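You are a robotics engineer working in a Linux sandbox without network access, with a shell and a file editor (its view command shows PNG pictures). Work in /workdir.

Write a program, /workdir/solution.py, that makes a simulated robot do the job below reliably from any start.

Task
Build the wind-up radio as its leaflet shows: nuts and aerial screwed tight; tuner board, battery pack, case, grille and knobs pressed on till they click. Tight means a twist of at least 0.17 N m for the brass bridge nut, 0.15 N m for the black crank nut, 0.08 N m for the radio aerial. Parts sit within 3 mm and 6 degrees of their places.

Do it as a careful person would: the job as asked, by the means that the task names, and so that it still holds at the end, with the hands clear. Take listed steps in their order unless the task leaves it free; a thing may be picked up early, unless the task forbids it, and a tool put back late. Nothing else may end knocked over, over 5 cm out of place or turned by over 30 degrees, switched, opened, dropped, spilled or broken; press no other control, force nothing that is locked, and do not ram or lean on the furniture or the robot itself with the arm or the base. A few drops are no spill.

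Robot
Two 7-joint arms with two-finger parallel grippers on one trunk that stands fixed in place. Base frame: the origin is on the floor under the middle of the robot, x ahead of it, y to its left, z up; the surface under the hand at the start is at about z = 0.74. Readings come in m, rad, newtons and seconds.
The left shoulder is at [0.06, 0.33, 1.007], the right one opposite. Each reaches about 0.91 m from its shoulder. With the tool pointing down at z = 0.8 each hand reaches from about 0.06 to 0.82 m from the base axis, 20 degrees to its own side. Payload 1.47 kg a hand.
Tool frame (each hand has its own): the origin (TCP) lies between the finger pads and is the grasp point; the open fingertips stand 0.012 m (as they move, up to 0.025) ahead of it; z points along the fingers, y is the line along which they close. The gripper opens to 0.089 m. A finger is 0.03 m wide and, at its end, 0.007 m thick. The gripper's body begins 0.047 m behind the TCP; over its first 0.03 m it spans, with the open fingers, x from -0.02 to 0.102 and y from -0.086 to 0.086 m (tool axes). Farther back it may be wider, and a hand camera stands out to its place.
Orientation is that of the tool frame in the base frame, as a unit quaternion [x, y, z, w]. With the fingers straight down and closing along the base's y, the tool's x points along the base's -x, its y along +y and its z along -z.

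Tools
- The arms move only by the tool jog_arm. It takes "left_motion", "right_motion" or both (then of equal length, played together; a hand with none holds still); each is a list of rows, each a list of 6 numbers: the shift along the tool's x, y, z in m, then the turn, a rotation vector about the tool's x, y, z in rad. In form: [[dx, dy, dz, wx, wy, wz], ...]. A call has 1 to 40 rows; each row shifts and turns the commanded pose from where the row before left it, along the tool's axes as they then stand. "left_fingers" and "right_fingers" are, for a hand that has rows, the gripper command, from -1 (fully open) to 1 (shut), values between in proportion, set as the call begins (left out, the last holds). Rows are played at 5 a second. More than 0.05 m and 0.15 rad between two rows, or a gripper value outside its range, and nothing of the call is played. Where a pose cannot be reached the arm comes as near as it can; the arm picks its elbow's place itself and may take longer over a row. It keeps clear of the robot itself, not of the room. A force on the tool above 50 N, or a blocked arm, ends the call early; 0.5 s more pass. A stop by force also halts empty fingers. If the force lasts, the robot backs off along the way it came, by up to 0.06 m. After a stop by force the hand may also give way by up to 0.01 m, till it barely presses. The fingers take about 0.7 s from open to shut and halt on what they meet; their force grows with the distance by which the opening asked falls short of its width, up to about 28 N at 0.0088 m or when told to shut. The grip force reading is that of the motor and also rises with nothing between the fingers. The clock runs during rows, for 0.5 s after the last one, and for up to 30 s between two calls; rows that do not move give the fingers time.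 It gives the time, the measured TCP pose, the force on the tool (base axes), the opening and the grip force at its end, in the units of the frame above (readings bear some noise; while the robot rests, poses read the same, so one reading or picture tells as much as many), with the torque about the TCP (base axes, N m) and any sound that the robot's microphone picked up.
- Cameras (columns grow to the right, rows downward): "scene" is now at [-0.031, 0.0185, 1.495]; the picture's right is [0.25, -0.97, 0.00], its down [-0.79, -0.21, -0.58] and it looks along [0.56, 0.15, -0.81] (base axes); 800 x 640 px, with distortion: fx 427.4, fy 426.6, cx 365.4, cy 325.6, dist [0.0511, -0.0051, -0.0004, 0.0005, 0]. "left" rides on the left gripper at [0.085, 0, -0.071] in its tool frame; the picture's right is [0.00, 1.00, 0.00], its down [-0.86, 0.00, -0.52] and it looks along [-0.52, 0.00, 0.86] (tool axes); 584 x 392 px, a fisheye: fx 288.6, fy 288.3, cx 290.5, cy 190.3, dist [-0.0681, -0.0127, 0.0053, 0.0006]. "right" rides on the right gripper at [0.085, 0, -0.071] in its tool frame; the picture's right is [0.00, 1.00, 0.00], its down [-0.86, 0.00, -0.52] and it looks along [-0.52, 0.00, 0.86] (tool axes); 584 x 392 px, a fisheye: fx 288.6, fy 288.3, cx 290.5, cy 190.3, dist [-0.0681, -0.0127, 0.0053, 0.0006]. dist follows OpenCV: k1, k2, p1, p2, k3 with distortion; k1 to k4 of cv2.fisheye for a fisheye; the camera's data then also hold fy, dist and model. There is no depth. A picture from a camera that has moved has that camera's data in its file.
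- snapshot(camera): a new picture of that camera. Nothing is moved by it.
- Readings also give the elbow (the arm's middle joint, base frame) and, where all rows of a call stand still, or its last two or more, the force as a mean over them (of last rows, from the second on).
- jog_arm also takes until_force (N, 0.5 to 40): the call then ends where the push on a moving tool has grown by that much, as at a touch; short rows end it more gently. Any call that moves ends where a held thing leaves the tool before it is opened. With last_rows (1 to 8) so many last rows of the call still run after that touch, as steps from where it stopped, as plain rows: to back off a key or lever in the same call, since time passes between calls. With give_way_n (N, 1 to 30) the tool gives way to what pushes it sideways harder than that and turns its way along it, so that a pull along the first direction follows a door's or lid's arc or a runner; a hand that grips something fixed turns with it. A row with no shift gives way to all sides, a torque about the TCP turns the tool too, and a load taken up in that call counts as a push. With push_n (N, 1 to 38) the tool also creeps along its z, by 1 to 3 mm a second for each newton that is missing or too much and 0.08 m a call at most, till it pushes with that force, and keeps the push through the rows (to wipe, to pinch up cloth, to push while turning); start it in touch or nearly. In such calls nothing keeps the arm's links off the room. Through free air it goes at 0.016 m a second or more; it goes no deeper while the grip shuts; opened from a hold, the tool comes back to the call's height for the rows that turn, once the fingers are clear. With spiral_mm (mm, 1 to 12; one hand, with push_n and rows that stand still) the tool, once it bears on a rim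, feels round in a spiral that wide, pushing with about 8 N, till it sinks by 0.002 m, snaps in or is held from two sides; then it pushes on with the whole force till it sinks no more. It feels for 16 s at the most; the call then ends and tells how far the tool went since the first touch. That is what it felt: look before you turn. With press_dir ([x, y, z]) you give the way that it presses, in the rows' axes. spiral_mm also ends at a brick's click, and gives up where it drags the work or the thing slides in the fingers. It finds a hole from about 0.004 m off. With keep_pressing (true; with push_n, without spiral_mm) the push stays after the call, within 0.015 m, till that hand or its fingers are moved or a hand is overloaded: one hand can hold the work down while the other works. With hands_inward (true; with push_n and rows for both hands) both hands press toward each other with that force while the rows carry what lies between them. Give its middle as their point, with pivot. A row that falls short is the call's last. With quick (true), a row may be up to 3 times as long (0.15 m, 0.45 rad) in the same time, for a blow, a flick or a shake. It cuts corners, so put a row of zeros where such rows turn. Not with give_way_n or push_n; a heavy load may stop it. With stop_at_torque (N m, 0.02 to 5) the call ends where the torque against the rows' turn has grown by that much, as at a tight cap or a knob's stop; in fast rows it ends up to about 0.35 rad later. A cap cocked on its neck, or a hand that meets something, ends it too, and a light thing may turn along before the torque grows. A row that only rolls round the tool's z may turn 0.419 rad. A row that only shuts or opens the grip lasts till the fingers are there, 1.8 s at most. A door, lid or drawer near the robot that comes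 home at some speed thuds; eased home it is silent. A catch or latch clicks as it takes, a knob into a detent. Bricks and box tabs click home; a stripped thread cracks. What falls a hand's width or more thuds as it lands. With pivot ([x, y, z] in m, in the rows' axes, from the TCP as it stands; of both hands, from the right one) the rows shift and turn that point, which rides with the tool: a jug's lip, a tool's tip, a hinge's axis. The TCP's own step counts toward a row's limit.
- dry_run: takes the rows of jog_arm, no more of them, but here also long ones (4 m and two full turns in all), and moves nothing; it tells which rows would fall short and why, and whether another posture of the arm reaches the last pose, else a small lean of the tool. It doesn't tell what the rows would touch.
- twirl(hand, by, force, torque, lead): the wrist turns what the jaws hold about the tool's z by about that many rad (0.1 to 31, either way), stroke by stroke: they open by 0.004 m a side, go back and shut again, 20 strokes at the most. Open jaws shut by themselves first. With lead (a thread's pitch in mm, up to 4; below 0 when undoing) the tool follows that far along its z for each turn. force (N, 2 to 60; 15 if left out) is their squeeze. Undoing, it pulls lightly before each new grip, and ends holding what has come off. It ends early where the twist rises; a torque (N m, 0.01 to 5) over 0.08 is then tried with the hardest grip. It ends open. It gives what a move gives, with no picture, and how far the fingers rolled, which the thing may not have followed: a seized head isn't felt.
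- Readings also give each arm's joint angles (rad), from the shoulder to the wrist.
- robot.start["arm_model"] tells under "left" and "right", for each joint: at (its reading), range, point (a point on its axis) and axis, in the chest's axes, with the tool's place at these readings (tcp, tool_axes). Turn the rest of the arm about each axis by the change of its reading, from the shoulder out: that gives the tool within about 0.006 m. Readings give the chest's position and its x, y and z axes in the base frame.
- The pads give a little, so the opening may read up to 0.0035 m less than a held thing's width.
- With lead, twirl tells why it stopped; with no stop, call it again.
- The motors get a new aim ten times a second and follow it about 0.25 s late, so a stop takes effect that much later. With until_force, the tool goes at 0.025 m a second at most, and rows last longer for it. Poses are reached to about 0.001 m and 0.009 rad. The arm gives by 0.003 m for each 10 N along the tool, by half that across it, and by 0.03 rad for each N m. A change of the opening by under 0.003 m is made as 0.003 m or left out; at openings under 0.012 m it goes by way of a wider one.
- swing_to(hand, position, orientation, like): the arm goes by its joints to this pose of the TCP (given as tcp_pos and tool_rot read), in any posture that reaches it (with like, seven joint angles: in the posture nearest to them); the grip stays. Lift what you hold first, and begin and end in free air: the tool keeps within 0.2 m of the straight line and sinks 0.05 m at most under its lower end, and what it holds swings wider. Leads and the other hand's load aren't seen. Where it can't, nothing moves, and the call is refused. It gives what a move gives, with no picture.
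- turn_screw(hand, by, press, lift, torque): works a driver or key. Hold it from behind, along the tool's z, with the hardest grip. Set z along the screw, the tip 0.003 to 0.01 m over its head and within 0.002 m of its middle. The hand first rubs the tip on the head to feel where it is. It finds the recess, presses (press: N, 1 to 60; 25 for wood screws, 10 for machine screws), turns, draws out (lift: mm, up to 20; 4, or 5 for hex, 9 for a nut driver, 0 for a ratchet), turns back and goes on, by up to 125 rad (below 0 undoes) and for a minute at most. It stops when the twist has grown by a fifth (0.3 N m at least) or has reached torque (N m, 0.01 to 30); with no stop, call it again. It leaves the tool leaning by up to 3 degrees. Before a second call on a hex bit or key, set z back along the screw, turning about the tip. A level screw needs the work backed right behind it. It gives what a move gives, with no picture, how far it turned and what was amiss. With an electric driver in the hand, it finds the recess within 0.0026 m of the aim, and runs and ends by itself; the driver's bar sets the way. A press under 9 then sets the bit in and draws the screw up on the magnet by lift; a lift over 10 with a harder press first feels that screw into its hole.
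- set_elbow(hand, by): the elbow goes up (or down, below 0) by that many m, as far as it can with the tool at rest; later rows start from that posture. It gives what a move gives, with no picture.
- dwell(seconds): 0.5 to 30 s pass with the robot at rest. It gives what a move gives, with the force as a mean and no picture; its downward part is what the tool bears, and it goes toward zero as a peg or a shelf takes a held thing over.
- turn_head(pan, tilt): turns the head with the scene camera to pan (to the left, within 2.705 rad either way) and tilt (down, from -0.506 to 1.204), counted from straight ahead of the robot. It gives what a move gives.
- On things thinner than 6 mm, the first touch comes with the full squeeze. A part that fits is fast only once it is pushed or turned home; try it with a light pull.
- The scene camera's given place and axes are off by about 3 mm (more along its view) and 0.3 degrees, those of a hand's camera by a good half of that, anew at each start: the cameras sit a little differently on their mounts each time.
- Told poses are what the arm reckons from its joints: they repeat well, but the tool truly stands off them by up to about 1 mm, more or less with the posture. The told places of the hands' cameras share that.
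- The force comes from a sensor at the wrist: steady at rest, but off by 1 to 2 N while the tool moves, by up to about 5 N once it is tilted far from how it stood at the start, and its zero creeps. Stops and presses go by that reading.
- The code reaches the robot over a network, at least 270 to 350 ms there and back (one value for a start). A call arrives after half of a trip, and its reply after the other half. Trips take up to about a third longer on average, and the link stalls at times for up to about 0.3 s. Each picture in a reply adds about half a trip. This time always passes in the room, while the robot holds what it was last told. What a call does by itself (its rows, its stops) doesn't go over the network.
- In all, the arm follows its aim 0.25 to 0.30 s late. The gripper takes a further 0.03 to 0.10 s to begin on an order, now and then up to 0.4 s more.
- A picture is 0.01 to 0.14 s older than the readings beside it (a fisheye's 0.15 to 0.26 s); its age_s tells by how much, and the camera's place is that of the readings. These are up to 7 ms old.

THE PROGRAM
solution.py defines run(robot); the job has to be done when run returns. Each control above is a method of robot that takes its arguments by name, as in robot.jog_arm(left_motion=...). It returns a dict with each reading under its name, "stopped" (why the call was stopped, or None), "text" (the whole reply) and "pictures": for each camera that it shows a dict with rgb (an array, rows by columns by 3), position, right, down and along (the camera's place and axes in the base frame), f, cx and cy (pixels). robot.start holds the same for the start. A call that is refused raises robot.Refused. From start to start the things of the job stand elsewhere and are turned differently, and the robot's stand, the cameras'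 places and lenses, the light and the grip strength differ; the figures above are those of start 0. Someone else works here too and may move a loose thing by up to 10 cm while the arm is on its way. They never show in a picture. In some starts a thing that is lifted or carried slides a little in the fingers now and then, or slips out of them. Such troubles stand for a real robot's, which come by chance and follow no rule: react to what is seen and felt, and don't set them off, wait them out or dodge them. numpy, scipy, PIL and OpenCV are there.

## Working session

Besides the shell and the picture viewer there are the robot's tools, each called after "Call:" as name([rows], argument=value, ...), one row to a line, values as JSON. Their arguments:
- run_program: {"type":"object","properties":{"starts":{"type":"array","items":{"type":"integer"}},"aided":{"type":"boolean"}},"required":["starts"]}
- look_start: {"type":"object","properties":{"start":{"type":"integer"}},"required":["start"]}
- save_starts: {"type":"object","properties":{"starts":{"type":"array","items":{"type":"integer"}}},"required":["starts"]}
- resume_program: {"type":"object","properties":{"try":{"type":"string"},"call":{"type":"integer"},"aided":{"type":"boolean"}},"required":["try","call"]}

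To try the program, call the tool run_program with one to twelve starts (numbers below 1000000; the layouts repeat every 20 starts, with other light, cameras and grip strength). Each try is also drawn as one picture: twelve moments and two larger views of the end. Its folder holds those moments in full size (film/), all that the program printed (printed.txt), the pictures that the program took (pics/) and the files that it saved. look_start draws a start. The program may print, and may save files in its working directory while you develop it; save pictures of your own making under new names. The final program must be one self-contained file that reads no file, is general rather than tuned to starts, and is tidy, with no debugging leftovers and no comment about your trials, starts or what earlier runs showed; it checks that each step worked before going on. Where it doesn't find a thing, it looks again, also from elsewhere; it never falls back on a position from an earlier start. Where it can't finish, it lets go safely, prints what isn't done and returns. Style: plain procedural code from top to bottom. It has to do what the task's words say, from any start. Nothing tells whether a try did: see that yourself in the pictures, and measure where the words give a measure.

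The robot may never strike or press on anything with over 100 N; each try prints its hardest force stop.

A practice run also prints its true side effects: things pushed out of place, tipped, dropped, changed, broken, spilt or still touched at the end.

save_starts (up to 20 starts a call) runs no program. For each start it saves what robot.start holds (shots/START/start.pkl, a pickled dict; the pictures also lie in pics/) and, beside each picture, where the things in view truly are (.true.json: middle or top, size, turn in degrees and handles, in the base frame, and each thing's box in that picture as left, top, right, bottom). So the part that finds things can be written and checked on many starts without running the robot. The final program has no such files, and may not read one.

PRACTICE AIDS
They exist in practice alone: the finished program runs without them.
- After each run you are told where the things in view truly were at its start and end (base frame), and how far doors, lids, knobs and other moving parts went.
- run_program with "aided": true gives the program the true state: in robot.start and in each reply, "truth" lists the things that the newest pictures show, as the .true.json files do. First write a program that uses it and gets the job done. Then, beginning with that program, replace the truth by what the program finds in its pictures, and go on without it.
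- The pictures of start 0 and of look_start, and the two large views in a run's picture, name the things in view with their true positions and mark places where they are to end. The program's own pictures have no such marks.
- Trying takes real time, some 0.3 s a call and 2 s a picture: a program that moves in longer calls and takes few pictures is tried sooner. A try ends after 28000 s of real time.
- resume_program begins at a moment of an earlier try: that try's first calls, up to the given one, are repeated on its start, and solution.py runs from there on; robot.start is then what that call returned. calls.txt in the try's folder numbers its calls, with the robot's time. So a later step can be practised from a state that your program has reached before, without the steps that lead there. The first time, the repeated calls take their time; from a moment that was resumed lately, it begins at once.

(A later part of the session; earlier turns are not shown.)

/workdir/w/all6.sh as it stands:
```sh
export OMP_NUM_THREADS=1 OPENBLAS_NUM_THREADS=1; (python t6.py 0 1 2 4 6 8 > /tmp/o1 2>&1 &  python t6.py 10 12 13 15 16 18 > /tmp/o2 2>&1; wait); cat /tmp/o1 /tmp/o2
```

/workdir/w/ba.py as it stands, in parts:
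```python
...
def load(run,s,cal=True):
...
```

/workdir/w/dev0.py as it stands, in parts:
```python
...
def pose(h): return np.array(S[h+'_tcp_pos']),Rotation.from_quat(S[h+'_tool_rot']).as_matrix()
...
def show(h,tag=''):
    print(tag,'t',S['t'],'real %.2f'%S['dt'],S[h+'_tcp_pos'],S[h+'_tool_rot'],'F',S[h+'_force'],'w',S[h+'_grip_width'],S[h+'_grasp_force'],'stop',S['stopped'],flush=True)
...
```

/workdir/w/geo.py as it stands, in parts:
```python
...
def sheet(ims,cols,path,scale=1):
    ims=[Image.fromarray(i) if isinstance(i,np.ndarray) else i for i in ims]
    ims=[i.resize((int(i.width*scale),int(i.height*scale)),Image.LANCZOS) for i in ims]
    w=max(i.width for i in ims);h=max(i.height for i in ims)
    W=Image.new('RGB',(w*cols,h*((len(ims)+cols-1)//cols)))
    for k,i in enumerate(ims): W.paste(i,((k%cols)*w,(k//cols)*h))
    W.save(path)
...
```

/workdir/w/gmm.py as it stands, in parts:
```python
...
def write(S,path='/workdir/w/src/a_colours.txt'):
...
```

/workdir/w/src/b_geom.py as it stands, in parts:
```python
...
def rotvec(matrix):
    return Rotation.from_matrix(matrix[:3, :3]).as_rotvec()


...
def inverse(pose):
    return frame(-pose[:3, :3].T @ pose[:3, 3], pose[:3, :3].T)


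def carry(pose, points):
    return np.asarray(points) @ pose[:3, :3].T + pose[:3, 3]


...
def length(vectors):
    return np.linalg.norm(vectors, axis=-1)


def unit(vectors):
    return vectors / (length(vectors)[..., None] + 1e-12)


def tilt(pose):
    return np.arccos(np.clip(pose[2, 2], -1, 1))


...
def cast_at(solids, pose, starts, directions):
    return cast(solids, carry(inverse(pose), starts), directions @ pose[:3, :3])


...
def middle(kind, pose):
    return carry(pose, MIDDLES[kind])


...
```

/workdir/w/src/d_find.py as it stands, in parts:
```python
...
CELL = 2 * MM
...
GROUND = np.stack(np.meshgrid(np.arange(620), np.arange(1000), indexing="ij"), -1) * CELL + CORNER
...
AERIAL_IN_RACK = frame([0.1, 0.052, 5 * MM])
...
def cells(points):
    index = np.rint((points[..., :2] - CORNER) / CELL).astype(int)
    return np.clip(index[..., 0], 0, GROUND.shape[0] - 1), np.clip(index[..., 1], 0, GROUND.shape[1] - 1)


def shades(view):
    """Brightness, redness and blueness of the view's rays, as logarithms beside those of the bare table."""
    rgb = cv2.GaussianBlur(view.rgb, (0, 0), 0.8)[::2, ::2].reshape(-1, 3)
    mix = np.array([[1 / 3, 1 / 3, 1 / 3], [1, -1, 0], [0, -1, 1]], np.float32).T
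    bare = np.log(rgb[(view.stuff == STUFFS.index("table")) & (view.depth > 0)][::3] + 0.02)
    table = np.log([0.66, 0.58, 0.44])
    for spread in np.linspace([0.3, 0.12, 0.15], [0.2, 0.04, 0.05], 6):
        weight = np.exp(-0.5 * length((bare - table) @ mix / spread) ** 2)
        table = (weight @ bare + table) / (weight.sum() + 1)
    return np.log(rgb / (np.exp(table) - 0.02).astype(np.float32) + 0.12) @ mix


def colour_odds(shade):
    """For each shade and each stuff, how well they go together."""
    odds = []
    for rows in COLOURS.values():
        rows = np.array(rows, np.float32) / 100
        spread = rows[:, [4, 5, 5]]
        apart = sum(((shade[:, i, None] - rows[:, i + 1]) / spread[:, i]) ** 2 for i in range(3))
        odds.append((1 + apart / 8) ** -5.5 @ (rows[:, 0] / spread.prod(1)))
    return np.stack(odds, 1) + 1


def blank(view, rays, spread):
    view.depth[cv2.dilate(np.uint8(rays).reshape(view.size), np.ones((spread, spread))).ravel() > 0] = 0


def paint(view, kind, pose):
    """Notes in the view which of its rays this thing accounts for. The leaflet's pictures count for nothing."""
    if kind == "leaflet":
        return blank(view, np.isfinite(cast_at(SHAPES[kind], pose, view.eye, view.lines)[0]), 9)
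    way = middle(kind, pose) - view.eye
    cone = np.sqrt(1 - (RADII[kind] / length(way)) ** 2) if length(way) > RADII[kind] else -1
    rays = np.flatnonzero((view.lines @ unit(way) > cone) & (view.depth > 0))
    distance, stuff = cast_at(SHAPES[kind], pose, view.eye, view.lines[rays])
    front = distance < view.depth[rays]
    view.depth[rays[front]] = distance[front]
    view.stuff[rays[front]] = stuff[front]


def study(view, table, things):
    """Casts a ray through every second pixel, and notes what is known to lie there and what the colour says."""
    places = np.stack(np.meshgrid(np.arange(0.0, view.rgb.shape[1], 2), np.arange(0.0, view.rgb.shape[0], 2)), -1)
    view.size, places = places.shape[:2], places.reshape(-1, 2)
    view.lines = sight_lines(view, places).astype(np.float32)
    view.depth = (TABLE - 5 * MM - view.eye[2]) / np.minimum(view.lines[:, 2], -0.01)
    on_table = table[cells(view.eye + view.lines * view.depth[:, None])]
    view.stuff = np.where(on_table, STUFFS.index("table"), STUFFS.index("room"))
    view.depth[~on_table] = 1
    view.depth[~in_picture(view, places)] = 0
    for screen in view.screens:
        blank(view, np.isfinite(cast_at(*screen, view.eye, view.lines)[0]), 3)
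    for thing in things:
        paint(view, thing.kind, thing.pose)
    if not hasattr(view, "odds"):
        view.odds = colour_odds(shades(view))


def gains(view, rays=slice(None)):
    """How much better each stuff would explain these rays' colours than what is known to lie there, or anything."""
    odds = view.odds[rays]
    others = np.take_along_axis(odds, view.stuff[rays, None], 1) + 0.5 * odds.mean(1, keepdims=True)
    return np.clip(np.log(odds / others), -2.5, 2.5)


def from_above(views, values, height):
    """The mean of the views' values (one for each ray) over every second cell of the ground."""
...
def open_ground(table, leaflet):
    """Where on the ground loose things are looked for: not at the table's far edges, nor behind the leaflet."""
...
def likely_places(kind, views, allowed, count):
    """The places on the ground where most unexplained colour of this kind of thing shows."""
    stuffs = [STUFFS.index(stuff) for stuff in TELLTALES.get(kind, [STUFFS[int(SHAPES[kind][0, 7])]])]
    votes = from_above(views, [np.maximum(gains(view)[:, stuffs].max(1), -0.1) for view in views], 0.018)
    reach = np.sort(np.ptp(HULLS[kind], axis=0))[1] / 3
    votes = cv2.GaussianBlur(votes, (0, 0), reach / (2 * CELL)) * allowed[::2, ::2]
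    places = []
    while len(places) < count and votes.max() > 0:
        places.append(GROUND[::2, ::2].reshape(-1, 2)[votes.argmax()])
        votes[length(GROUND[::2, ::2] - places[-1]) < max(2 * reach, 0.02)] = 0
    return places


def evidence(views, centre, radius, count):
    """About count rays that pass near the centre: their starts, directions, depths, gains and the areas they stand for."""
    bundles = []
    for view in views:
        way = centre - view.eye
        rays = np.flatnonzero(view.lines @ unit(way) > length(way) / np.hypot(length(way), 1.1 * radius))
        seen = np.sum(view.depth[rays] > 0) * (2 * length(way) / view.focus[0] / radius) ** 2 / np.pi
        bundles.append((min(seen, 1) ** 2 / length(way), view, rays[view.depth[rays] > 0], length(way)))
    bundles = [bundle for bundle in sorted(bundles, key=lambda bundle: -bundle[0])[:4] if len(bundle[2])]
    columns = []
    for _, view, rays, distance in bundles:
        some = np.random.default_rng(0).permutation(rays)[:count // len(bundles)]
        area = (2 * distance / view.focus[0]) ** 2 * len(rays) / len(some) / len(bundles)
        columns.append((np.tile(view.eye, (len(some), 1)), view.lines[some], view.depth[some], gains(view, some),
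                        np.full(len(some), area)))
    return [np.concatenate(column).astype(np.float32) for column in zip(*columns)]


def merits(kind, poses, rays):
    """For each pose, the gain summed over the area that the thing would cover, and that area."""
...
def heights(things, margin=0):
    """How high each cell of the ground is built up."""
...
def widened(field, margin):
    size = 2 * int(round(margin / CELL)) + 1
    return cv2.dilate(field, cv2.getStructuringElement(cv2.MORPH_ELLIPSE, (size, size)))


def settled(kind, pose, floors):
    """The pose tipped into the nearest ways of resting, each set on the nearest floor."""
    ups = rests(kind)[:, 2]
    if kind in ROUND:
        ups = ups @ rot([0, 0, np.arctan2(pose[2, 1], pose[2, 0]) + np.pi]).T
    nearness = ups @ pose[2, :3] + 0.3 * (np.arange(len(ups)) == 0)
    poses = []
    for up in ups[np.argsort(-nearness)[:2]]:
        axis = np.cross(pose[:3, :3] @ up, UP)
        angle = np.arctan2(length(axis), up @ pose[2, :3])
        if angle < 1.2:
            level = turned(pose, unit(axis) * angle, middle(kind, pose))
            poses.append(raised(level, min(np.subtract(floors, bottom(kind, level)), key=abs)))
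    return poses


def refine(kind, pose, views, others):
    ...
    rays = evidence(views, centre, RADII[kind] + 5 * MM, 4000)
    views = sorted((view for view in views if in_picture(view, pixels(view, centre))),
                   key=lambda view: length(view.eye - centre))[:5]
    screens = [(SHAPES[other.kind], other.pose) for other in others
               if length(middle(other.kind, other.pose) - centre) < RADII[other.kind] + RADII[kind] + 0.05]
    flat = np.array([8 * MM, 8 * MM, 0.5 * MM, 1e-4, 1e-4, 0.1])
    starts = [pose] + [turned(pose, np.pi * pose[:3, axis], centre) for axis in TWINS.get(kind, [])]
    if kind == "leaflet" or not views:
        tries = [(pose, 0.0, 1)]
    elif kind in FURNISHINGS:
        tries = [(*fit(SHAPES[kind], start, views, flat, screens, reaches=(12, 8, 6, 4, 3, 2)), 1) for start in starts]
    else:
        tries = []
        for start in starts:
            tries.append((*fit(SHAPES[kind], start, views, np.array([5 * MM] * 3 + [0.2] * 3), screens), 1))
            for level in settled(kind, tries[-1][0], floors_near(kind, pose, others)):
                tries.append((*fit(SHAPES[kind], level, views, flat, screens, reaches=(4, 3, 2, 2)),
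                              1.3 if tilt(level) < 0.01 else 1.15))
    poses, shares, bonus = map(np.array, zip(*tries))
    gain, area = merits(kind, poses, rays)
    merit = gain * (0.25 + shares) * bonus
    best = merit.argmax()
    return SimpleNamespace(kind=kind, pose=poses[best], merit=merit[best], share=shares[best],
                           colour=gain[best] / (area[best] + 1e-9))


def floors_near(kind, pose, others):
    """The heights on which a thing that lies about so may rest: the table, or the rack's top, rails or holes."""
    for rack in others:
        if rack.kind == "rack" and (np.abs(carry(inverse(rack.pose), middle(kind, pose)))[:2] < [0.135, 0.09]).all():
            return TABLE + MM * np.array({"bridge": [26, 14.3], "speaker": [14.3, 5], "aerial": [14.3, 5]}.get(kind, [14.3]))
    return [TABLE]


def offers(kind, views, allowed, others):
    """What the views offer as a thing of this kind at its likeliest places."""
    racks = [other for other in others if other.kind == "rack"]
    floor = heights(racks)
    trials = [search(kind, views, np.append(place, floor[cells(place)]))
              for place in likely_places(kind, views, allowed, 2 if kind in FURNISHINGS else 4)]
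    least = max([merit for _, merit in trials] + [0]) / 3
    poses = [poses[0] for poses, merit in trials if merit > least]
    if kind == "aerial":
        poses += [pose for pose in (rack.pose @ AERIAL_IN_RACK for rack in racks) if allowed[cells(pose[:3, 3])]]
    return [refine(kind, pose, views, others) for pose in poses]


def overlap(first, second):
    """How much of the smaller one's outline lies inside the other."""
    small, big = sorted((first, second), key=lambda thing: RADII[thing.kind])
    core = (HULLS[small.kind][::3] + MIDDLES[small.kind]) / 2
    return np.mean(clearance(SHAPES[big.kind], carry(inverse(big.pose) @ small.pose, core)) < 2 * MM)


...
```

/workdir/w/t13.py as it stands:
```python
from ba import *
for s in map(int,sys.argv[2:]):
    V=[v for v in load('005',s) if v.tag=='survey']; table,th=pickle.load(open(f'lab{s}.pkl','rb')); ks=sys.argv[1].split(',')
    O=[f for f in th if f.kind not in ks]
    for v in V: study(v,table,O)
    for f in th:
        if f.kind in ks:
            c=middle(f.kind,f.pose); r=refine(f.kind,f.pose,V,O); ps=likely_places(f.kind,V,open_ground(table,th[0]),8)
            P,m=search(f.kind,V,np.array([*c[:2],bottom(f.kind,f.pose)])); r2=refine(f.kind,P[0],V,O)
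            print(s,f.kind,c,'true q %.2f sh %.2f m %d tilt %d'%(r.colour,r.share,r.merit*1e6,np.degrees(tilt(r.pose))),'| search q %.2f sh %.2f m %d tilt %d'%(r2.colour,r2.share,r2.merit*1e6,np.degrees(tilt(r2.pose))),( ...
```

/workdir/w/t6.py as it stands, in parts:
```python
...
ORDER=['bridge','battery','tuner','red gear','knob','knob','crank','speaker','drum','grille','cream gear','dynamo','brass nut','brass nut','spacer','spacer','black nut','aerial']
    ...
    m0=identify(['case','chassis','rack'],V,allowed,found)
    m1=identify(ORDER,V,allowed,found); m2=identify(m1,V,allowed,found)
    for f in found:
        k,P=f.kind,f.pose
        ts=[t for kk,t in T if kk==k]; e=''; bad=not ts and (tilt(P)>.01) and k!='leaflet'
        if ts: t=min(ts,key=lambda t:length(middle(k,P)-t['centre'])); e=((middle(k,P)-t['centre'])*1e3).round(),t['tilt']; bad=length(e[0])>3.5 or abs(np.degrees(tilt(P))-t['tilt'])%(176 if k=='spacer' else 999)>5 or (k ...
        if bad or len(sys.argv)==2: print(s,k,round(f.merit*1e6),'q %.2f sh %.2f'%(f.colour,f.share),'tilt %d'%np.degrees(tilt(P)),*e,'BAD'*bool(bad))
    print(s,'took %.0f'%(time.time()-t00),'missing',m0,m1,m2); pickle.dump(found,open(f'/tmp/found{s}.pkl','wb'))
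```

View /workdir/w/a.png

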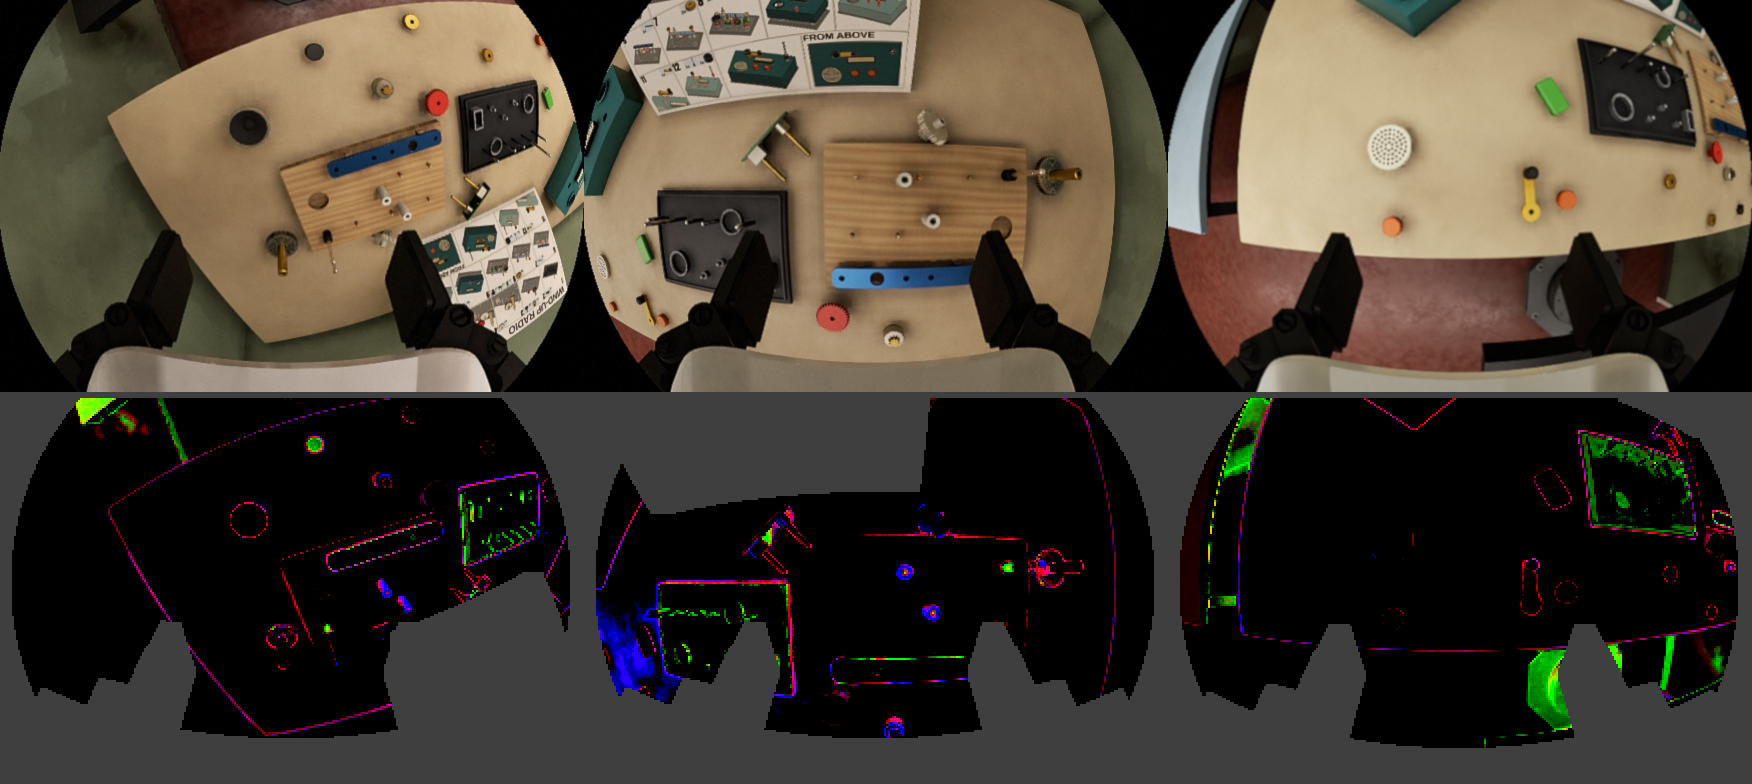

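```bash
cd /workdir/w; python - <<'E'
s=open('src/d_find.py').read()
def rep(a,b):
    global s
    assert a in s,a
    s=s.replace(a,b)
i=s.index('def shades('); j=s.index('def colour_odds')
s=s[:i]+'''def shades(view):
    """Brightness, redness and blueness of the view's rays, as logarithms beside those of the bare table near them."""
    rgb = cv2.GaussianBlur(view.rgb, (0, 0), 0.7)[::2, ::2]
    mix = np.array([[1 / 3, 1 / 3, 1 / 3], [1, -1, 0], [0, -1, 1]], np.float32).T
    logs = np.log(rgb + 0.02)[::2, ::2]
    bare = ((view.stuff == STUFFS.index("table")) & (view.depth > 0)).reshape(view.size)[::2, ::2, None]
    table = np.log([0.66, 0.58, 0.44])
    for step, spread in enumerate(np.linspace([0.3, 0.12, 0.15], [0.1, 0.03, 0.035], 8)):
        weight = bare * np.exp(-0.5 * length((logs - table) @ mix / spread) ** 2)[..., None]
        sums = np.concatenate([weight * logs, weight], -1).astype(np.float32)
        sums = sums.mean((0, 1)) if step < 4 else cv2.GaussianBlur(sums, (0, 0), 35 - 4 * step)
        table = (sums[..., :3] + 0.01 * table) / (sums[..., 3:] + 0.01)
    table = cv2.resize(np.exp(table).astype(np.float32) - 0.02, view.size[::-1])
    return (np.log(rgb / table + 0.12) @ mix).reshape(-1, 3)


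'''+s[j:]
rep('''        view.odds = colour_odds(shades(view))
''','''        shade = shades(view)
        steepness = cv2.morphologyEx(shade.reshape(*view.size, 3), cv2.MORPH_GRADIENT, np.uint8([[0, 1, 0], [1, 1, 1], [0, 1, 0]]))
        view.odds, view.purity = colour_odds(shade), 0.2 + 0.8 / (1 + (length(steepness).ravel() / 0.35) ** 2)
''')
rep('''gains(view, some),
                        np.full(len(some), area)))''','''gains(view, some),
                        area * view.purity[some]))''')
rep("np.maximum(gains(view)[:, stuffs].max(1), -0.1) for view in views], 0.018)","np.maximum(gains(view)[:, stuffs].max(1), -0.1) * view.purity for view in views], 0.018)")
rep('''        if angle < 1.2:
''','''        if angle < 1.2 or up[2] == 1:
''')
rep('''    nearness = ups @ pose[2, :3] + 0.3 * (np.arange(len(ups)) == 0)
    poses = []
    for up in ups[np.argsort(-nearness)[:2]]:
        axis = np.cross(pose[:3, :3] @ up, UP)
''','''    poses = []
    for up in ups[sorted({0, *np.argsort(-ups @ pose[2, :3])[:2]})]:
        axis = np.cross(pose[:3, :3] @ up, UP) + 1e-9 * pose[:3, 0] * [1, 1, 0]
''')
rep('''    merit = gain * (0.25 + shares) * bonus
''','''    merit = (gain + 5 * area * (shares - 0.35)) * bonus
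''')
rep("tries = [(pose, 0.0, 1)]","tries = [(pose, 0.5 * bool(kind == \"leaflet\"), 1)]")
rep("reaches=(4, 3, 2, 2)),","reaches=(6, 4, 3, 2, 2)),")
i=s.index('def overlap(')
s=s[:i]+'''def colour(thing, views):
    """How well the colours speak for the thing, given what is already known to lie there."""
    gain, area = merits(thing.kind, thing.pose[None], evidence(views, middle(thing.kind, thing.pose), RADII[thing.kind], 3000))
    return gain[0] / (area[0] + 1e-9)


def identify(kinds, views, allowed, things):
    """Adds to the things those of these kinds that the views show. Where two claim one place, the better fit has it.

    Gives the kinds that are still missing."""
    kinds = list(kinds)
    claims = [claim for kind in dict.fromkeys(kinds) for claim in offers(kind, views, allowed, things)]
    for claim in sorted(claims, key=lambda claim: -claim.merit):
        if claim.kind in kinds and credible(claim) and colour(claim, views) > claim.colour / 2 - 0.1:
            kinds.remove(claim.kind)
            things.append(claim)
            for view in views:
                paint(view, claim.kind, claim.pose)
    return kinds


def credible(thing):
    return thing.colour > 0 and thing.share > 0.25 and thing.colour + 5 * thing.share > 3.2
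'''
rep("least = max([merit for _, merit in trials] + [0]) / 3","least = max([merit for _, merit in trials] + [0]) / 4 - 2e-5")
open('src/d_find.py','w').write(s)
s=open('t6.py').read()
rep("m1=identify(ORDER,V,allowed,found); m2=identify(m1,V,allowed,found)","free=lambda:allowed&(heights([f for f in found if f.kind!='rack'],.004)==np.float32(TABLE)); m1=identify(ORDER,V,free(),found); m2=identify(m1,V,free(),found)")
rep("    for f in found:\n","    L=pickle.load(open(f'lab{s}.pkl','rb'))[1]\n    for f in found:\n")
i=s.index("        ts=[t"); j=s.index("        if bad or")
s=s[:i]+'''        t=min([t for t in L if t.kind==k],key=lambda t:length(middle(k,P)-middle(k,t.pose))); d=middle(k,P)-middle(k,t.pose); a=np.degrees(np.arccos(np.clip(P[:3,2]@t.pose[:3,2],-1,1)) if k in ROUND or k=='battery' else length(rotvec(P@inverse(t.pose))))
        if k=='spacer': a=min(a,180-a)
        e=((d*1e3).round(),round(a)); bad=k!='leaflet' and (length(d)>.0035 or a>6)
'''+s[j:]
open('t6.py','w').write(s)
E
python train.py | head -8; bash all6.sh
```

```text
{'table': 74750, 'room': 42991, 'wood': 86084, 'paper': 22160, 'teal': 65267, 'blue': 44074, 'red': 17972, 'orange': 15680, 'yellow': 12578, 'lime': 21364, 'green': 16155, 'white': 40054, 'cream': 17527, 'brass': 23302, 'steel': 23929, 'grey': 35998, 'black': 34686, 'slate': 96175, 'hole': 73193}
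COLOURS = {
    "table": [(77, 11, 0, 0, 5, 1), (14, -3, 2, -2, 7, 2), (6, -21, 3, -3, 11, 2),
              (3, -43, 4, -6, 14, 2), (1, -80, 6, -14, 18, 4)],
    "room": [(16, -40, -17, -1, 14, 3), (11, -41, 25, 6, 14, 6), (14, -71, -4, 12, 31, 3),
             (24, -78, 45, -5, 26, 5), (8, -117, -5, -6, 38, 9), (27, -199, 2, -1, 6, 4)],
    "wood": [(44, 10, 6, -11, 7, 2), (44, -5, 9, -14, 10, 2), (12, -56, 14, -22, 21, 4)],
    "paper": [(39, 40, -10, 19, 10, 2), (40, -14, -13, 10, 29, 8), (21, -81, -48, 14, 12, 7)],
0 battery 2829 q 2.22 sh 0.84 tilt 88 [-1.  0.  3.] 180 BAD
0 dynamo 775 q 1.93 sh 0.25 tilt 179 [ 84. -23.   2.] 52 BAD
0 took 32 missing [] ['cream gear', 'spacer', 'spacer', 'black nut', 'aerial'] ['cream gear', 'spacer', 'spacer', 'aerial']
1 battery 2773 q 2.21 sh 0.77 tilt 89 [-1. -0.  1.] 176 BAD
1 took 30 missing [] ['dynamo', 'spacer', 'spacer', 'black nut', 'aerial'] ['black nut', 'aerial']
2 battery 3952 q 2.33 sh 0.72 tilt 89 [1. 1. 1.] 177 BAD
2 cream gear 2393 q 1.92 sh 0.60 tilt 46 [-219.  716.  -13.] 46 BAD
2 spacer 1211 q 2.42 sh 0.53 tilt 90 [ 68. 424.  -9.] 90 BAD
2 spacer 882 q 2.46 sh 0.47 tilt 103 [ 80. 414.  -3.] 77 BAD
2 black nut 349 q 1.10 sh 0.43 tilt 89 [ 1. -0.  1.] 89 BAD
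2 took 31 missing [] ['grille', 'dynamo', 'brass nut', 'black nut', 'aerial'] ['grille', 'brass nut', 'aerial']
4 dynamo 922 q 1.92 sh 0.30 tilt 171 [103.  -0.   8.] 172 BAD
4 took 26 missing [] ['tuner', 'spacer', 'spacer', 'black nut', 'aerial'] ['tuner', 'aerial']
6 dynamo 639 q 1.80 sh 0.30 tilt 159 [ 203. -177.    8.] 159 BAD
6 took 28 missing [] ['spacer', 'spacer', 'aerial'] ['spacer', 'aerial']
8 took 30 missing [] ['dynamo', 'spacer', 'spacer', 'black nut', 'aerial'] ['dynamo', 'aerial']
10 battery 2420 q 2.28 sh 0.63 tilt 88 [-1.  0.  3.] 1 BAD
10 took 33 missing [] ['dynamo', 'spacer', 'spacer', 'black nut', 'aerial'] ['dynamo', 'aerial']
12 took 31 missing [] ['dynamo', 'spacer', 'spacer', 'black nut', 'aerial'] ['dynamo', 'spacer', 'black nut', 'aerial']
13 black nut 801 q 1.26 sh 0.64 tilt 179 [-0. -0.  0.] 180 BAD
13 took 30 missing [] ['dynamo', 'spacer', 'spacer', 'aerial'] ['aerial']
15 bridge 7701 q 2.03 sh 0.56 tilt 6 [ 2. -0. -7.] 7 BAD
15 battery 3344 q 2.12 sh 0.63 tilt 89 [-1.  0.  1.] 178 BAD
15 dynamo 850 q 1.82 sh 0.30 tilt 179 [-103. -416.   -0.] 180 BAD
15 took 30 missing ['rack'] ['cream gear', 'spacer', 'spacer', 'black nut', 'aerial'] ['cream gear', 'spacer', 'aerial']
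16 battery 3763 q 2.24 sh 0.69 tilt 89 [-1. -1.  1.] 179 BAD
16 took 28 missing [] ['cream gear', 'dynamo', 'spacer', 'spacer', 'black nut', 'aerial'] ['cream gear', 'dynamo', 'spacer', 'spacer', 'aerial']
18 brass nut 526 q 2.17 sh 0.55 tilt 89 [-3.  2.  5.] 90 BAD
18 took 30 missing [] ['dynamo', 'spacer', 'spacer', 'black nut', 'aerial'] ['dynamo', 'spacer', 'aerial']
```

```bash
cd /workdir/w; python t13.py "dynamo,black nut,aerial,spacer,cream gear" 0 8 16 | cut -c1-170; cat > t15.py <<'E'
from ba import *
ims=[]
for s in map(int,sys.argv[1:]):
    V=[v for v in load('005',s) if v.tag=='survey']; table,th=pickle.load(open(f'lab{s}.pkl','rb')); ks="dynamo,black nut,aerial,spacer,cream gear".split(',')
    O=[f for f in th if f.kind not in ks]
    for v in V: study(v,table,O)
    ch=[from_above(V,[np.maximum(gains(v)[:,[STUFFS.index(k) for k in kk]].max(1),-.1)*v.purity for v in V],.018) for kk in (['steel','brass'],['black'],['white'])]
    im=np.uint8(np.clip(np.stack(ch,-1)/1.5,0,1)*255); im=cv2.resize(im,None,fx=2,fy=2)
    cv2.drawContours(im,cv2.findContours(np.uint8(open_ground(table,th[0])),0,1)[0],-1,(0,155,155),1)
    im=np.ascontiguousarray(im[::-1,::-1])
    for f in th:
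      if f.kind in ks:
        i,j=cells(middle(f.kind,f.pose)); cv2.putText(im,f.kind,(1000-j+12,620-i),0,.4,(200,200,200),1)
    ims.append(im[40:500,60:900])
sheet(ims,2,'a.png')
E
python t15.py 0 8 16 12
```

```text
0 cream gear [ 0.57 -0.08  0.77] true q 1.88 sh 0.50 m 3731 tilt 0 | search q 1.88 sh 0.52 m 3779 tilt 0 [  2.  31.  30.  27.  28. 780.  33.  31.]
0 dynamo [ 0.51 -0.23  0.75] true q 1.13 sh 0.65 m 1302 tilt 127 | search q 1.11 sh 0.66 m 1329 tilt 127 [873. 854. 891. 832.   7. 781. 814. 763.]
0 spacer [0.34 0.09 0.76] true q 0.95 sh 0.81 m 779 tilt 0 | search q 0.95 sh 0.77 m 730 tilt 0 [287. 299. 271. 674. 648.   9. 532. 628.]
0 spacer [0.31 0.22 0.76] true q 0.57 sh 0.74 m 721 tilt 0 | search q 0.58 sh 0.74 m 714 tilt 0 [402. 417. 389. 569. 566. 131. 450. 546.]
0 aerial [ 0.62 -0.15  0.8 ] true q -0.68 sh 0.56 m 99 tilt 0 | search q -0.12 sh 0.00 m -149 tilt 92 [481. 129. 292. 354. 425. 477. 634. 376.]
0 black nut [0.43 0.06 0.75] true q 1.25 sh 0.70 m 1140 tilt 0 | search q 1.25 sh 0.70 m 1141 tilt 0 [197. 299.   2. 194. 221. 197. 165. 350.]
8 cream gear [ 0.72 -0.1   0.76] true q 1.91 sh 0.54 m 2217 tilt 45 | search q 1.92 sh 0.54 m 2203 tilt 45 [  2. 655. 637.  27. 483.  30.  28.  29.]
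8 dynamo [ 0.45 -0.06  0.76] true q 0.31 sh 0.60 m 823 tilt 0 | search q 0.30 sh 0.58 m 767 tilt 0 [254. 417. 219. 143. 137. 442. 110. 271.]
8 spacer [ 0.61 -0.1   0.77] true q 1.29 sh 0.79 m 1020 tilt 0 | search q 1.31 sh 0.79 m 1006 tilt 0 [107. 120.   1.  57. 657. 101. 127. 670.]
8 spacer [ 0.66 -0.06  0.77] true q 1.36 sh 0.76 m 967 tilt 0 | search q 1.36 sh 0.76 m 953 tilt 0 [ 69.  88.  57.   1. 615.  74.  86. 630.]
8 aerial [ 0.67 -0.2   0.8 ] true q -0.05 sh 0.61 m 359 tilt 0 | search q -0.09 sh 0.59 m 307 tilt 0 [506. 303. 472. 402. 376. 492. 393. 520.]
8 black nut [ 0.37 -0.14  0.75] true q 1.36 sh 0.84 m 1042 tilt 0 | search q 1.80 sh 0.37 m 384 tilt 89 [298. 261. 134.   0.  91. 318. 117. 152.]
16 cream gear [ 0.54 -0.13  0.77] true q 1.83 sh 0.49 m 3147 tilt 0 | search q 1.83 sh 0.49 m 3111 tilt 0 [  6. 251.  23.  34.  27.  34. 699.  32.]
16 dynamo [0.68 0.08 0.76] true q 0.69 sh 0.59 m 888 tilt 0 | search q 0.70 sh 0.57 m 883 tilt 0 [516. 528. 630. 431. 285. 429. 541. 439.]
16 spacer [ 0.39 -0.13  0.76] true q 1.47 sh 0.74 m 804 tilt 0 | search q 1.46 sh 0.75 m 810 tilt 0 [131.   6. 151. 197. 140. 725. 141. 167.]
16 spacer [ 0.55 -0.25  0.76] true q 1.24 sh 0.71 m 944 tilt 0 | search q 1.24 sh 0.73 m 965 tilt 0 [331. 207. 120.   6. 137. 824. 105. 132.]
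16 aerial [ 0.62 -0.15  0.8 ] true q -0.71 sh 0.62 m 188 tilt 0 | search q 0.00 sh 0.00 m 0 tilt 93 [354. 357. 287. 356. 489. 351. 423. 369.]
16 black nut [0.4  0.03 0.75] true q 1.13 sh 0.81 m 1125 tilt 0 | search q 1.12 sh 0.78 m 1068 tilt 0 [292. 312.   2. 157. 206. 169. 446. 302.]
```

View /workdir/w/a.png

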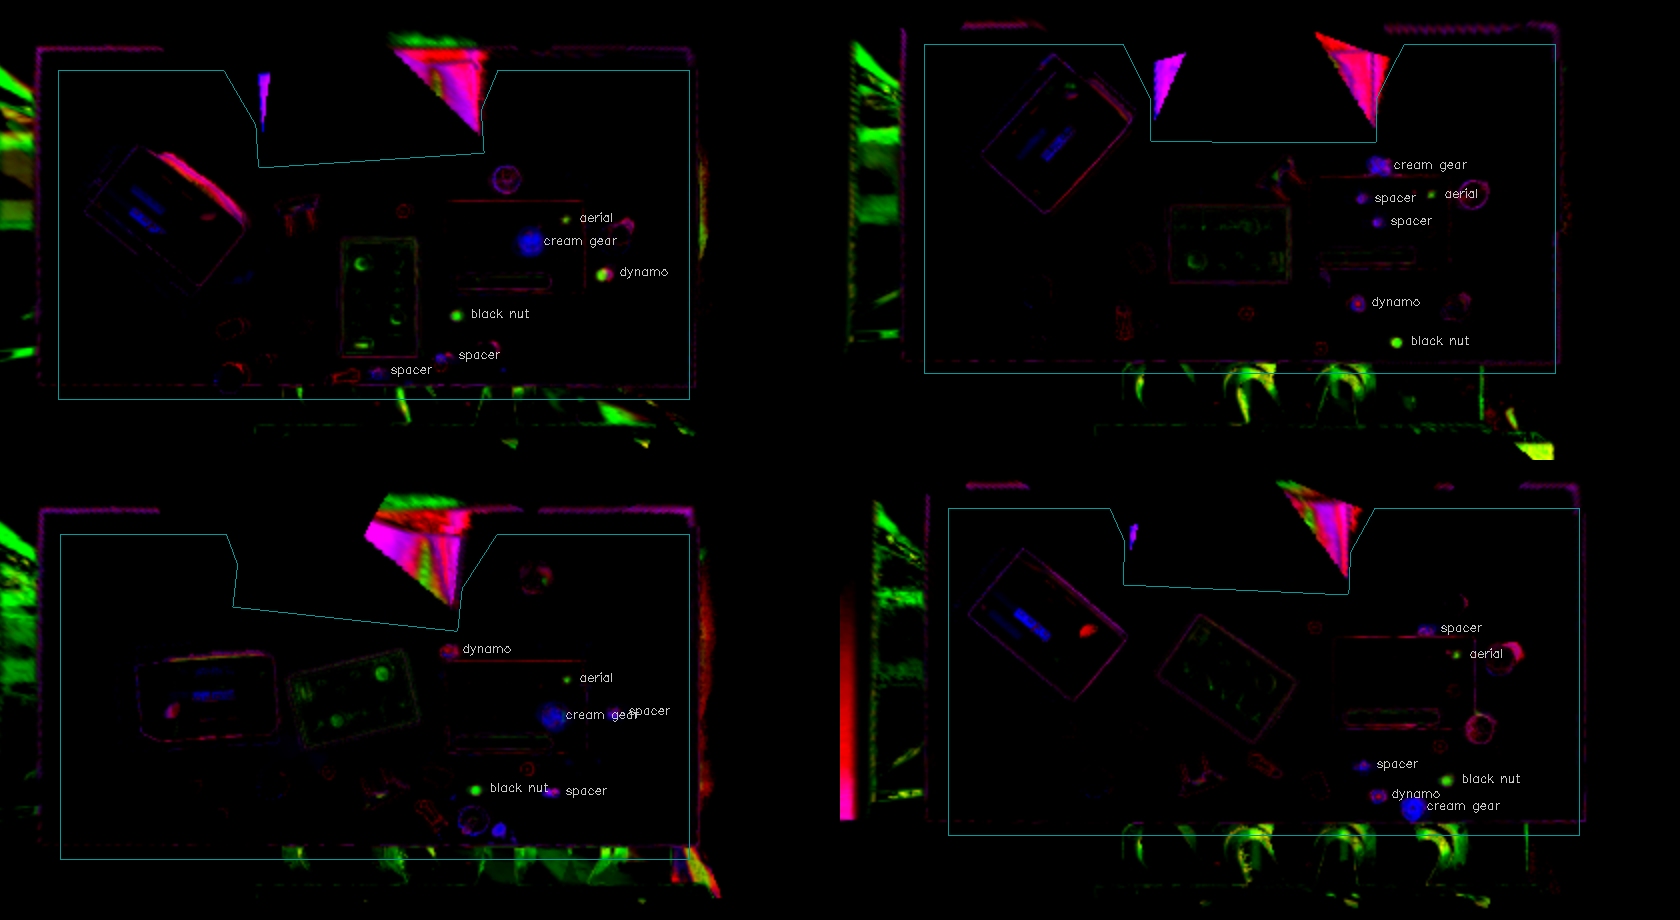

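```bash
cd /workdir/w; python - <<'E'
s=open('src/d_find.py').read()
def rep(a,b):
    global s
    assert a in s,a
    s=s.replace(a,b)
rep('''    return np.clip(np.log(odds / others), -2.5, 2.5)''','''    return np.clip(np.log(odds / others), [-0.5 if stuff == "steel" else -2.5 for stuff in STUFFS], 2.5)''')
rep('''    votes = from_above(views, [np.maximum(gains(view)[:, stuffs].max(1), -0.1) * view.purity for view in views], 0.018)
''','''    votes = from_above(views, [np.maximum(gains(view, stuffs=stuffs).max(1), -0.1) * view.purity * (
        (view.stuff != STUFFS.index("room")) | (kind == "tuner")) for view in views], 0.018)
''')
rep('''def gains(view, rays=slice(None)):''','''def gains(view, rays=slice(None), stuffs=slice(None)):''')
rep('''    return np.clip(np.log(odds / others), [-0.5 if stuff == "steel" else -2.5 for stuff in STUFFS], 2.5)''','''    least = np.float32([-0.5 if stuff == "steel" else -2.5 for stuff in STUFFS])
    return np.clip(np.log(odds[:, stuffs] / others), least[stuffs], 2.5)''')
rep('''or anything."""
    odds''','''or anything.

    Steel may mirror any colour, so little speaks against it."""
    odds''')
rep('''def floors_near(kind, pose, others):
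    """The heights on which a thing that lies about so may rest: the table, or the rack's top, rails or holes."""''','''def floors_at(kind, place, others):
    """The heights on which a thing may rest about here: the table, or the rack's top, rails or holes."""''')
rep("(np.abs(carry(inverse(rack.pose), middle(kind, pose)))[:2] < [0.135, 0.09]).all()","(np.abs((place[:2] - rack.pose[:2, 3]) @ rack.pose[:2, :2]) < [0.135, 0.09]).all()")
rep("floors_near(kind, pose, others)","floors_at(kind, centre, others)")
rep('''    racks = [other for other in others if other.kind == "rack"]
    floor = heights(racks)
''','')
rep("np.append(place, floor[cells(place)])","np.append(place, floors_at(kind, place, others)[0])")
rep("[pose for pose in (rack.pose @ AERIAL_IN_RACK for rack in racks) if allowed[cells(pose[:3, 3])]]","[other.pose @ AERIAL_IN_RACK for other in others if other.kind == \"rack\"]")
rep('''        return blank(view, np.isfinite(cast_at(SHAPES[kind], pose, view.eye, view.lines)[0]), 9)''','''        blank(view, np.isfinite(cast_at(SHAPES[kind], pose, view.eye, view.lines)[0]), 9)
        foot = (view.eye[:2] + view.lines[:, :2] * view.depth[:, None] - pose[:2, 3]) @ unit(pose[:2, :2].T).T
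        return blank(view, (np.abs(foot[:, 0]) < 0.225) & (foot[:, 1] > -0.075) & (view.stuff == STUFFS.index("table")), 3)''')
rep('''    return thing.colour > 0 and thing.share > 0.25 and thing.colour + 5 * thing.share > 3.2''','''    """Whether enough of a thing's colours and edges were seen. The rack and the aerial show few of either."""
    return thing.share > 0.2 and thing.colour + 5 * thing.share > (2.4 if thing.kind in ("rack", "aerial") else 3.3)''')
open('src/d_find.py','w').write(s)
s=open('t6.py').read()
rep("if k=='spacer':","if k in('spacer','battery'):")
rep("        if bad or len","        if bad or f.colour+5*f.share<3.6 or len")
open('t6.py','w').write(s)
E
bash all6.sh
```

```text
0 aerial 377 q 0.26 sh 0.56 tilt 0 [-0.  1. -1.] 0 
0 took 29 missing [] ['cream gear', 'dynamo', 'spacer', 'spacer', 'black nut'] ['cream gear', 'dynamo', 'spacer', 'spacer']
1 aerial 314 q 0.18 sh 0.52 tilt 0 [-0.  0. -0.] 0 
1 took 29 missing [] ['dynamo', 'spacer', 'spacer', 'black nut'] []
2 cream gear 2355 q 1.92 sh 0.59 tilt 46 [-219.  716.  -13.] 46 BAD
2 spacer 1192 q 2.44 sh 0.52 tilt 90 [ 68. 424.  -9.] 90 BAD
2 spacer 908 q 2.46 sh 0.49 tilt 103 [ 80. 414.  -3.] 77 BAD
2 aerial 303 q 0.04 sh 0.54 tilt 0 [ 0. -1.  1.] 0 
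2 dynamo 686 q 0.66 sh 0.56 tilt 89 [-0. -0. -0.] 1 
2 took 29 missing [] ['grille', 'dynamo', 'brass nut', 'black nut'] ['grille', 'brass nut', 'black nut']
4 dynamo 973 q 2.13 sh 0.28 tilt 169 [102.   3.   9.] 170 BAD
4 black nut 481 q 1.63 sh 0.40 tilt 90 [-0.  0.  2.] 91 BAD
4 aerial 300 q 0.13 sh 0.56 tilt 0 [ 1. -1. -0.] 0 
4 took 24 missing [] ['tuner', 'spacer', 'spacer'] ['tuner']
6 rack 53721 q 0.78 sh 0.56 tilt 0 [-0.  0.  0.] 0 
6 aerial 477 q 0.09 sh 0.61 tilt 0 [-0. -0. -0.] 0 
6 dynamo 538 q 0.56 sh 0.57 tilt 3 [-0. -0. -3.] 4 
6 took 27 missing [] ['dynamo', 'spacer', 'spacer'] ['spacer']
8 aerial 418 q 0.35 sh 0.60 tilt 0 [ 0. -0. -1.] 0 
8 dynamo 900 q 0.51 sh 0.59 tilt 0 [ 0.  1. -0.] 0 
8 took 28 missing [] ['dynamo', 'spacer', 'spacer'] []
10 dynamo 753 q 1.87 sh 0.30 tilt 179 [  73. -107.   -0.] 180 BAD
10 aerial 365 q 0.05 sh 0.57 tilt 0 [ 0. -2.  1.] 0 
10 took 29 missing [] ['spacer', 'spacer', 'black nut'] []
12 aerial 409 q 0.33 sh 0.58 tilt 0 [-0.  1. -1.] 0 
12 took 30 missing [] ['dynamo', 'spacer', 'spacer', 'black nut'] ['dynamo', 'spacer']
13 brass nut 498 q 2.08 sh 0.49 tilt 89 [-2. -0.  4.] 90 BAD
13 brass nut 440 q 1.35 sh 0.50 tilt 168 [-0.  0.  6.] 169 BAD
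13 took 28 missing [] ['dynamo', 'spacer', 'spacer'] []
15 rack 35936 q -0.04 sh 0.58 tilt 0 [-0.  0.  0.] 0 
15 dynamo 904 q 1.88 sh 0.32 tilt 141 [ -98. -423.    3.] 142 BAD
15 brass nut 490 q 1.59 sh 0.42 tilt 180 [1. 0. 0.] 180 BAD
15 aerial 331 q 0.12 sh 0.57 tilt 0 [ 0. -0. -1.] 0 
15 black nut 260 q 1.78 sh 0.51 tilt 96 [ 1. -0.  0.] 96 BAD
15 took 29 missing [] ['cream gear', 'spacer', 'spacer', 'black nut'] ['cream gear', 'spacer']
16 rack 52174 q 0.58 sh 0.56 tilt 0 [ 0. -0.  0.] 0 
16 tuner 2271 q 1.39 sh 0.49 tilt 108 [0. 1. 7.] 180 BAD
16 aerial 458 q 0.22 sh 0.62 tilt 0 [ 0. -1. -0.] 0 
16 took 27 missing [] ['cream gear', 'dynamo', 'spacer', 'spacer', 'black nut'] ['cream gear', 'dynamo', 'spacer', 'spacer']
18 rack 54508 q 0.37 sh 0.63 tilt 0 [0. 0. 0.] 0 
18 brass nut 514 q 2.17 sh 0.54 tilt 89 [-3.  2.  5.] 90 BAD
18 took 28 missing [] ['dynamo', 'spacer', 'spacer', 'black nut'] ['spacer']
```

```bash
cd /workdir/w; cat > t16.py <<'E'
from ba import *
s=int(sys.argv[1]); V=[v for v in load('005',s) if v.tag=='survey']; table,th=pickle.load(open(f'lab{s}.pkl','rb')); found=pickle.load(open(f'/tmp/found{s}.pkl','rb'))
for v in V: study(v,table,found)
al=open_ground(table,found[0])&(heights([f for f in found if f.kind!='rack'],.004)==np.float32(TABLE))
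print([(f.kind,middle(f.kind,f.pose)) for f in found])
for k in sys.argv[2].split(','):
    print(k,[middle(k,t.pose) for t in th if t.kind==k],likely_places(k,V,al,4))
    for c in offers(k,V,al,found): print('  ',middle(k,c.pose),'tilt %d q %.2f sh %.2f m %d'%(np.degrees(tilt(c.pose)),c.colour,c.share,c.merit*1e6),colour(c,V))
E
python t16.py 0 "cream gear,dynamo,spacer"
```

```text
[('leaflet', array([0.82, 0.24, 0.88])), ('case', array([0.62, 0.63, 0.78])), ('rack', array([ 0.57, -0.05,  0.75])), ('chassis', array([0.46, 0.22, 0.8 ])), ('bridge', array([ 0.49, -0.02,  0.77])), ('grille', array([0.3 , 0.52, 0.75])), ('speaker', array([ 0.59, -0.26,  0.76])), ('drum', array([ 0.7 , -0.04,  0.78])), ('red gear', array([0.35, 0.01, 0.76])), ('battery', array([0.4 , 0.52, 0.75])), ('tuner', array([0.63, 0.38, 0.75])), ('knob', array([0.33, 0.45, 0.75])), ('knob', array([0.41, 0.37, 0.75])), ('crank', array([0.3 , 0.29, 0.75])), ('brass nut', array([0.63, 0.17, 0.75])), ('brass nut', array([0.33, 0.1 , 0.75])), ('aerial', array([ 0.62, -0.15,  0.8 ])), ('black nut', array([0.43, 0.06, 0.75]))]
cream gear [array([ 0.57, -0.08,  0.77])] [array([ 0.57, -0.08]), array([ 0.59, -0.11]), array([ 0.56, -0.11]), array([ 0.56, -0.06])]
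   [ 0.57 -0.08  0.77] tilt 0 q 1.88 sh 0.52 m 3791 1.8758986
   [ 0.57 -0.08  0.77] tilt 0 q 1.87 sh 0.52 m 3785 1.8735076
   [ 0.57 -0.08  0.77] tilt 0 q 1.88 sh 0.52 m 3838 1.8784983
   [ 0.57 -0.08  0.77] tilt 0 q 1.88 sh 0.52 m 3761 1.8763171
dynamo [array([ 0.51, -0.23,  0.75])] [array([0.72, 0.61]), array([0.71, 0.6 ]), array([0.73, 0.63]), array([0.7 , 0.58])]
   [0.72 0.63 0.75] tilt 90 q 0.80 sh 0.19 m 4 0.79935396
   [0.71 0.61 0.75] tilt 80 q 0.60 sh 0.18 m -71 0.60339844
   [0.72 0.63 0.75] tilt 89 q 0.90 sh 0.20 m 41 0.8955276
   [0.69 0.58 0.75] tilt 90 q 0.59 sh 0.15 m -165 0.59523183
spacer [array([0.34, 0.09, 0.76]), array([0.31, 0.22, 0.76])] [array([ 0.58, -0.08]), array([ 0.58, -0.1 ]), array([ 0.56, -0.08]), array([0.72, 0.61])]
   [ 0.57 -0.09  0.77] tilt 100 q 1.76 sh 0.31 m 690 1.7642491
   [ 0.57 -0.09  0.77] tilt 89 q 1.76 sh 0.28 m 610 1.76067
   [ 0.57 -0.09  0.77] tilt 83 q 1.71 sh 0.31 m 637 1.7140834
   [0.72 0.61 0.74] tilt 105 q 0.80 sh 0.17 m -35 0.7961779
```

```bash
cd /workdir/w; python - <<'E'
s=open('src/d_find.py').read()
def rep(a,b):
    global s
    assert a in s,a
    s=s.replace(a,b)
i=s.index('    if not hasattr(view, "odds"):'); j=s.index('def gains')
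s=s[:i]+'''    shade = shades(view)
    steepness = cv2.morphologyEx(shade.reshape(*view.size, 3), cv2.MORPH_GRADIENT, cv2.getStructuringElement(1, (3, 3)))
    view.odds, view.purity = colour_odds(shade), 0.2 + 0.8 / (1 + (length(steepness).ravel() / 0.35) ** 2)


'''+s[j:]
i=s.index('    reach = np.sort(np.ptp'); j=s.index('def evidence')
s=s[:i]+'''    reach = np.sort(np.ptp(HULLS[kind], axis=0))[1] / (6 * CELL)
    votes = cv2.GaussianBlur(votes, (0, 0), reach) - cv2.GaussianBlur(np.maximum(votes, 0), (0, 0), 2.5 * reach)
    votes *= allowed[::2, ::2]
    votes[votes < widened(votes, max(2 * reach, 5) * CELL)] = 0
    best = np.argsort(-votes.ravel())[:count]
    return GROUND[::2, ::2].reshape(-1, 2)[best[votes.ravel()[best] > max(votes.max() / 8, 0)]]


'''+s[j:]
open('src/d_find.py','w').write(s)
s=open('t6.py').read()
rep("    free=lambda","    for v in V: study(v,table,found)\n    free=lambda")
rep("m2=identify(m1,V,free(),found)","m2=identify(m1,V,free(),found); m1=list(m2); m2=identify(m1,V,free(),found)")
rep("f.colour+5*f.share<3.6","f.colour+5*f.share<3.6-(k in('aerial','rack'))")
open('t6.py','w').write(s)
E
bash all6.sh
```

```text
0 black nut 410 q 1.32 sh 0.41 tilt 91 [-3.  1. -1.] 92 BAD
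0 took 21 missing [] ['spacer'] []
1 took 18 missing [] [] []
2 dynamo 665 q 0.62 sh 0.54 tilt 89 [-0. -0. -0.] 3 
2 spacer 399 q 0.71 sh 0.77 tilt 20 [-5. -4.  2.] 20 BAD
2 took 23 missing [] ['tuner', 'brass nut', 'black nut'] ['tuner', 'brass nut', 'black nut']
4 dynamo 1004 q 2.08 sh 0.30 tilt 177 [105.   2.   8.] 177 BAD
4 black nut 481 q 1.63 sh 0.40 tilt 90 [-0.  0.  2.] 91 BAD
4 took 18 missing [] ['tuner'] ['tuner']
6 dynamo 567 q 0.67 sh 0.56 tilt 3 [-0. -1. -3.] 4 
6 took 19 missing [] [] []
8 dynamo 916 q 0.49 sh 0.60 tilt 0 [ 0.  1. -0.] 0 
8 took 18 missing [] [] []
10 dynamo 759 q 0.94 sh 0.61 tilt 7 [ 2.  0. -4.] 8 BAD
10 took 20 missing [] [] []
12 dynamo 909 q 0.19 sh 0.67 tilt 0 [-1.  1. -0.] 0 
12 took 19 missing [] ['black nut'] ['black nut']
13 tuner 2281 q 1.91 sh 0.52 tilt 112 [ 1. -0.  7.] 178 BAD
13 brass nut 498 q 2.08 sh 0.49 tilt 89 [-2. -0.  4.] 90 BAD
13 brass nut 440 q 1.35 sh 0.50 tilt 168 [-0.  0.  6.] 169 BAD
13 took 18 missing [] [] []
15 bridge 7153 q 1.98 sh 0.57 tilt 12 [ 2.  1. -6.] 13 BAD
15 dynamo 969 q 0.79 sh 0.52 tilt 0 [ 1.  0. -0.] 0 
15 black nut 229 q 1.66 sh 0.47 tilt 89 [-1.  1.  0.] 90 BAD
15 took 24 missing ['rack'] ['cream gear', 'spacer', 'aerial'] ['cream gear', 'spacer', 'aerial']
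16 black nut 471 q 1.37 sh 0.49 tilt 78 [-1. -1. -0.] 79 BAD
16 took 21 missing [] ['tuner', 'speaker'] ['tuner', 'speaker']
18 brass nut 514 q 2.17 sh 0.54 tilt 89 [-3.  2.  5.] 90 BAD
18 took 19 missing [] ['drum', 'dynamo'] ['drum', 'dynamo']
```

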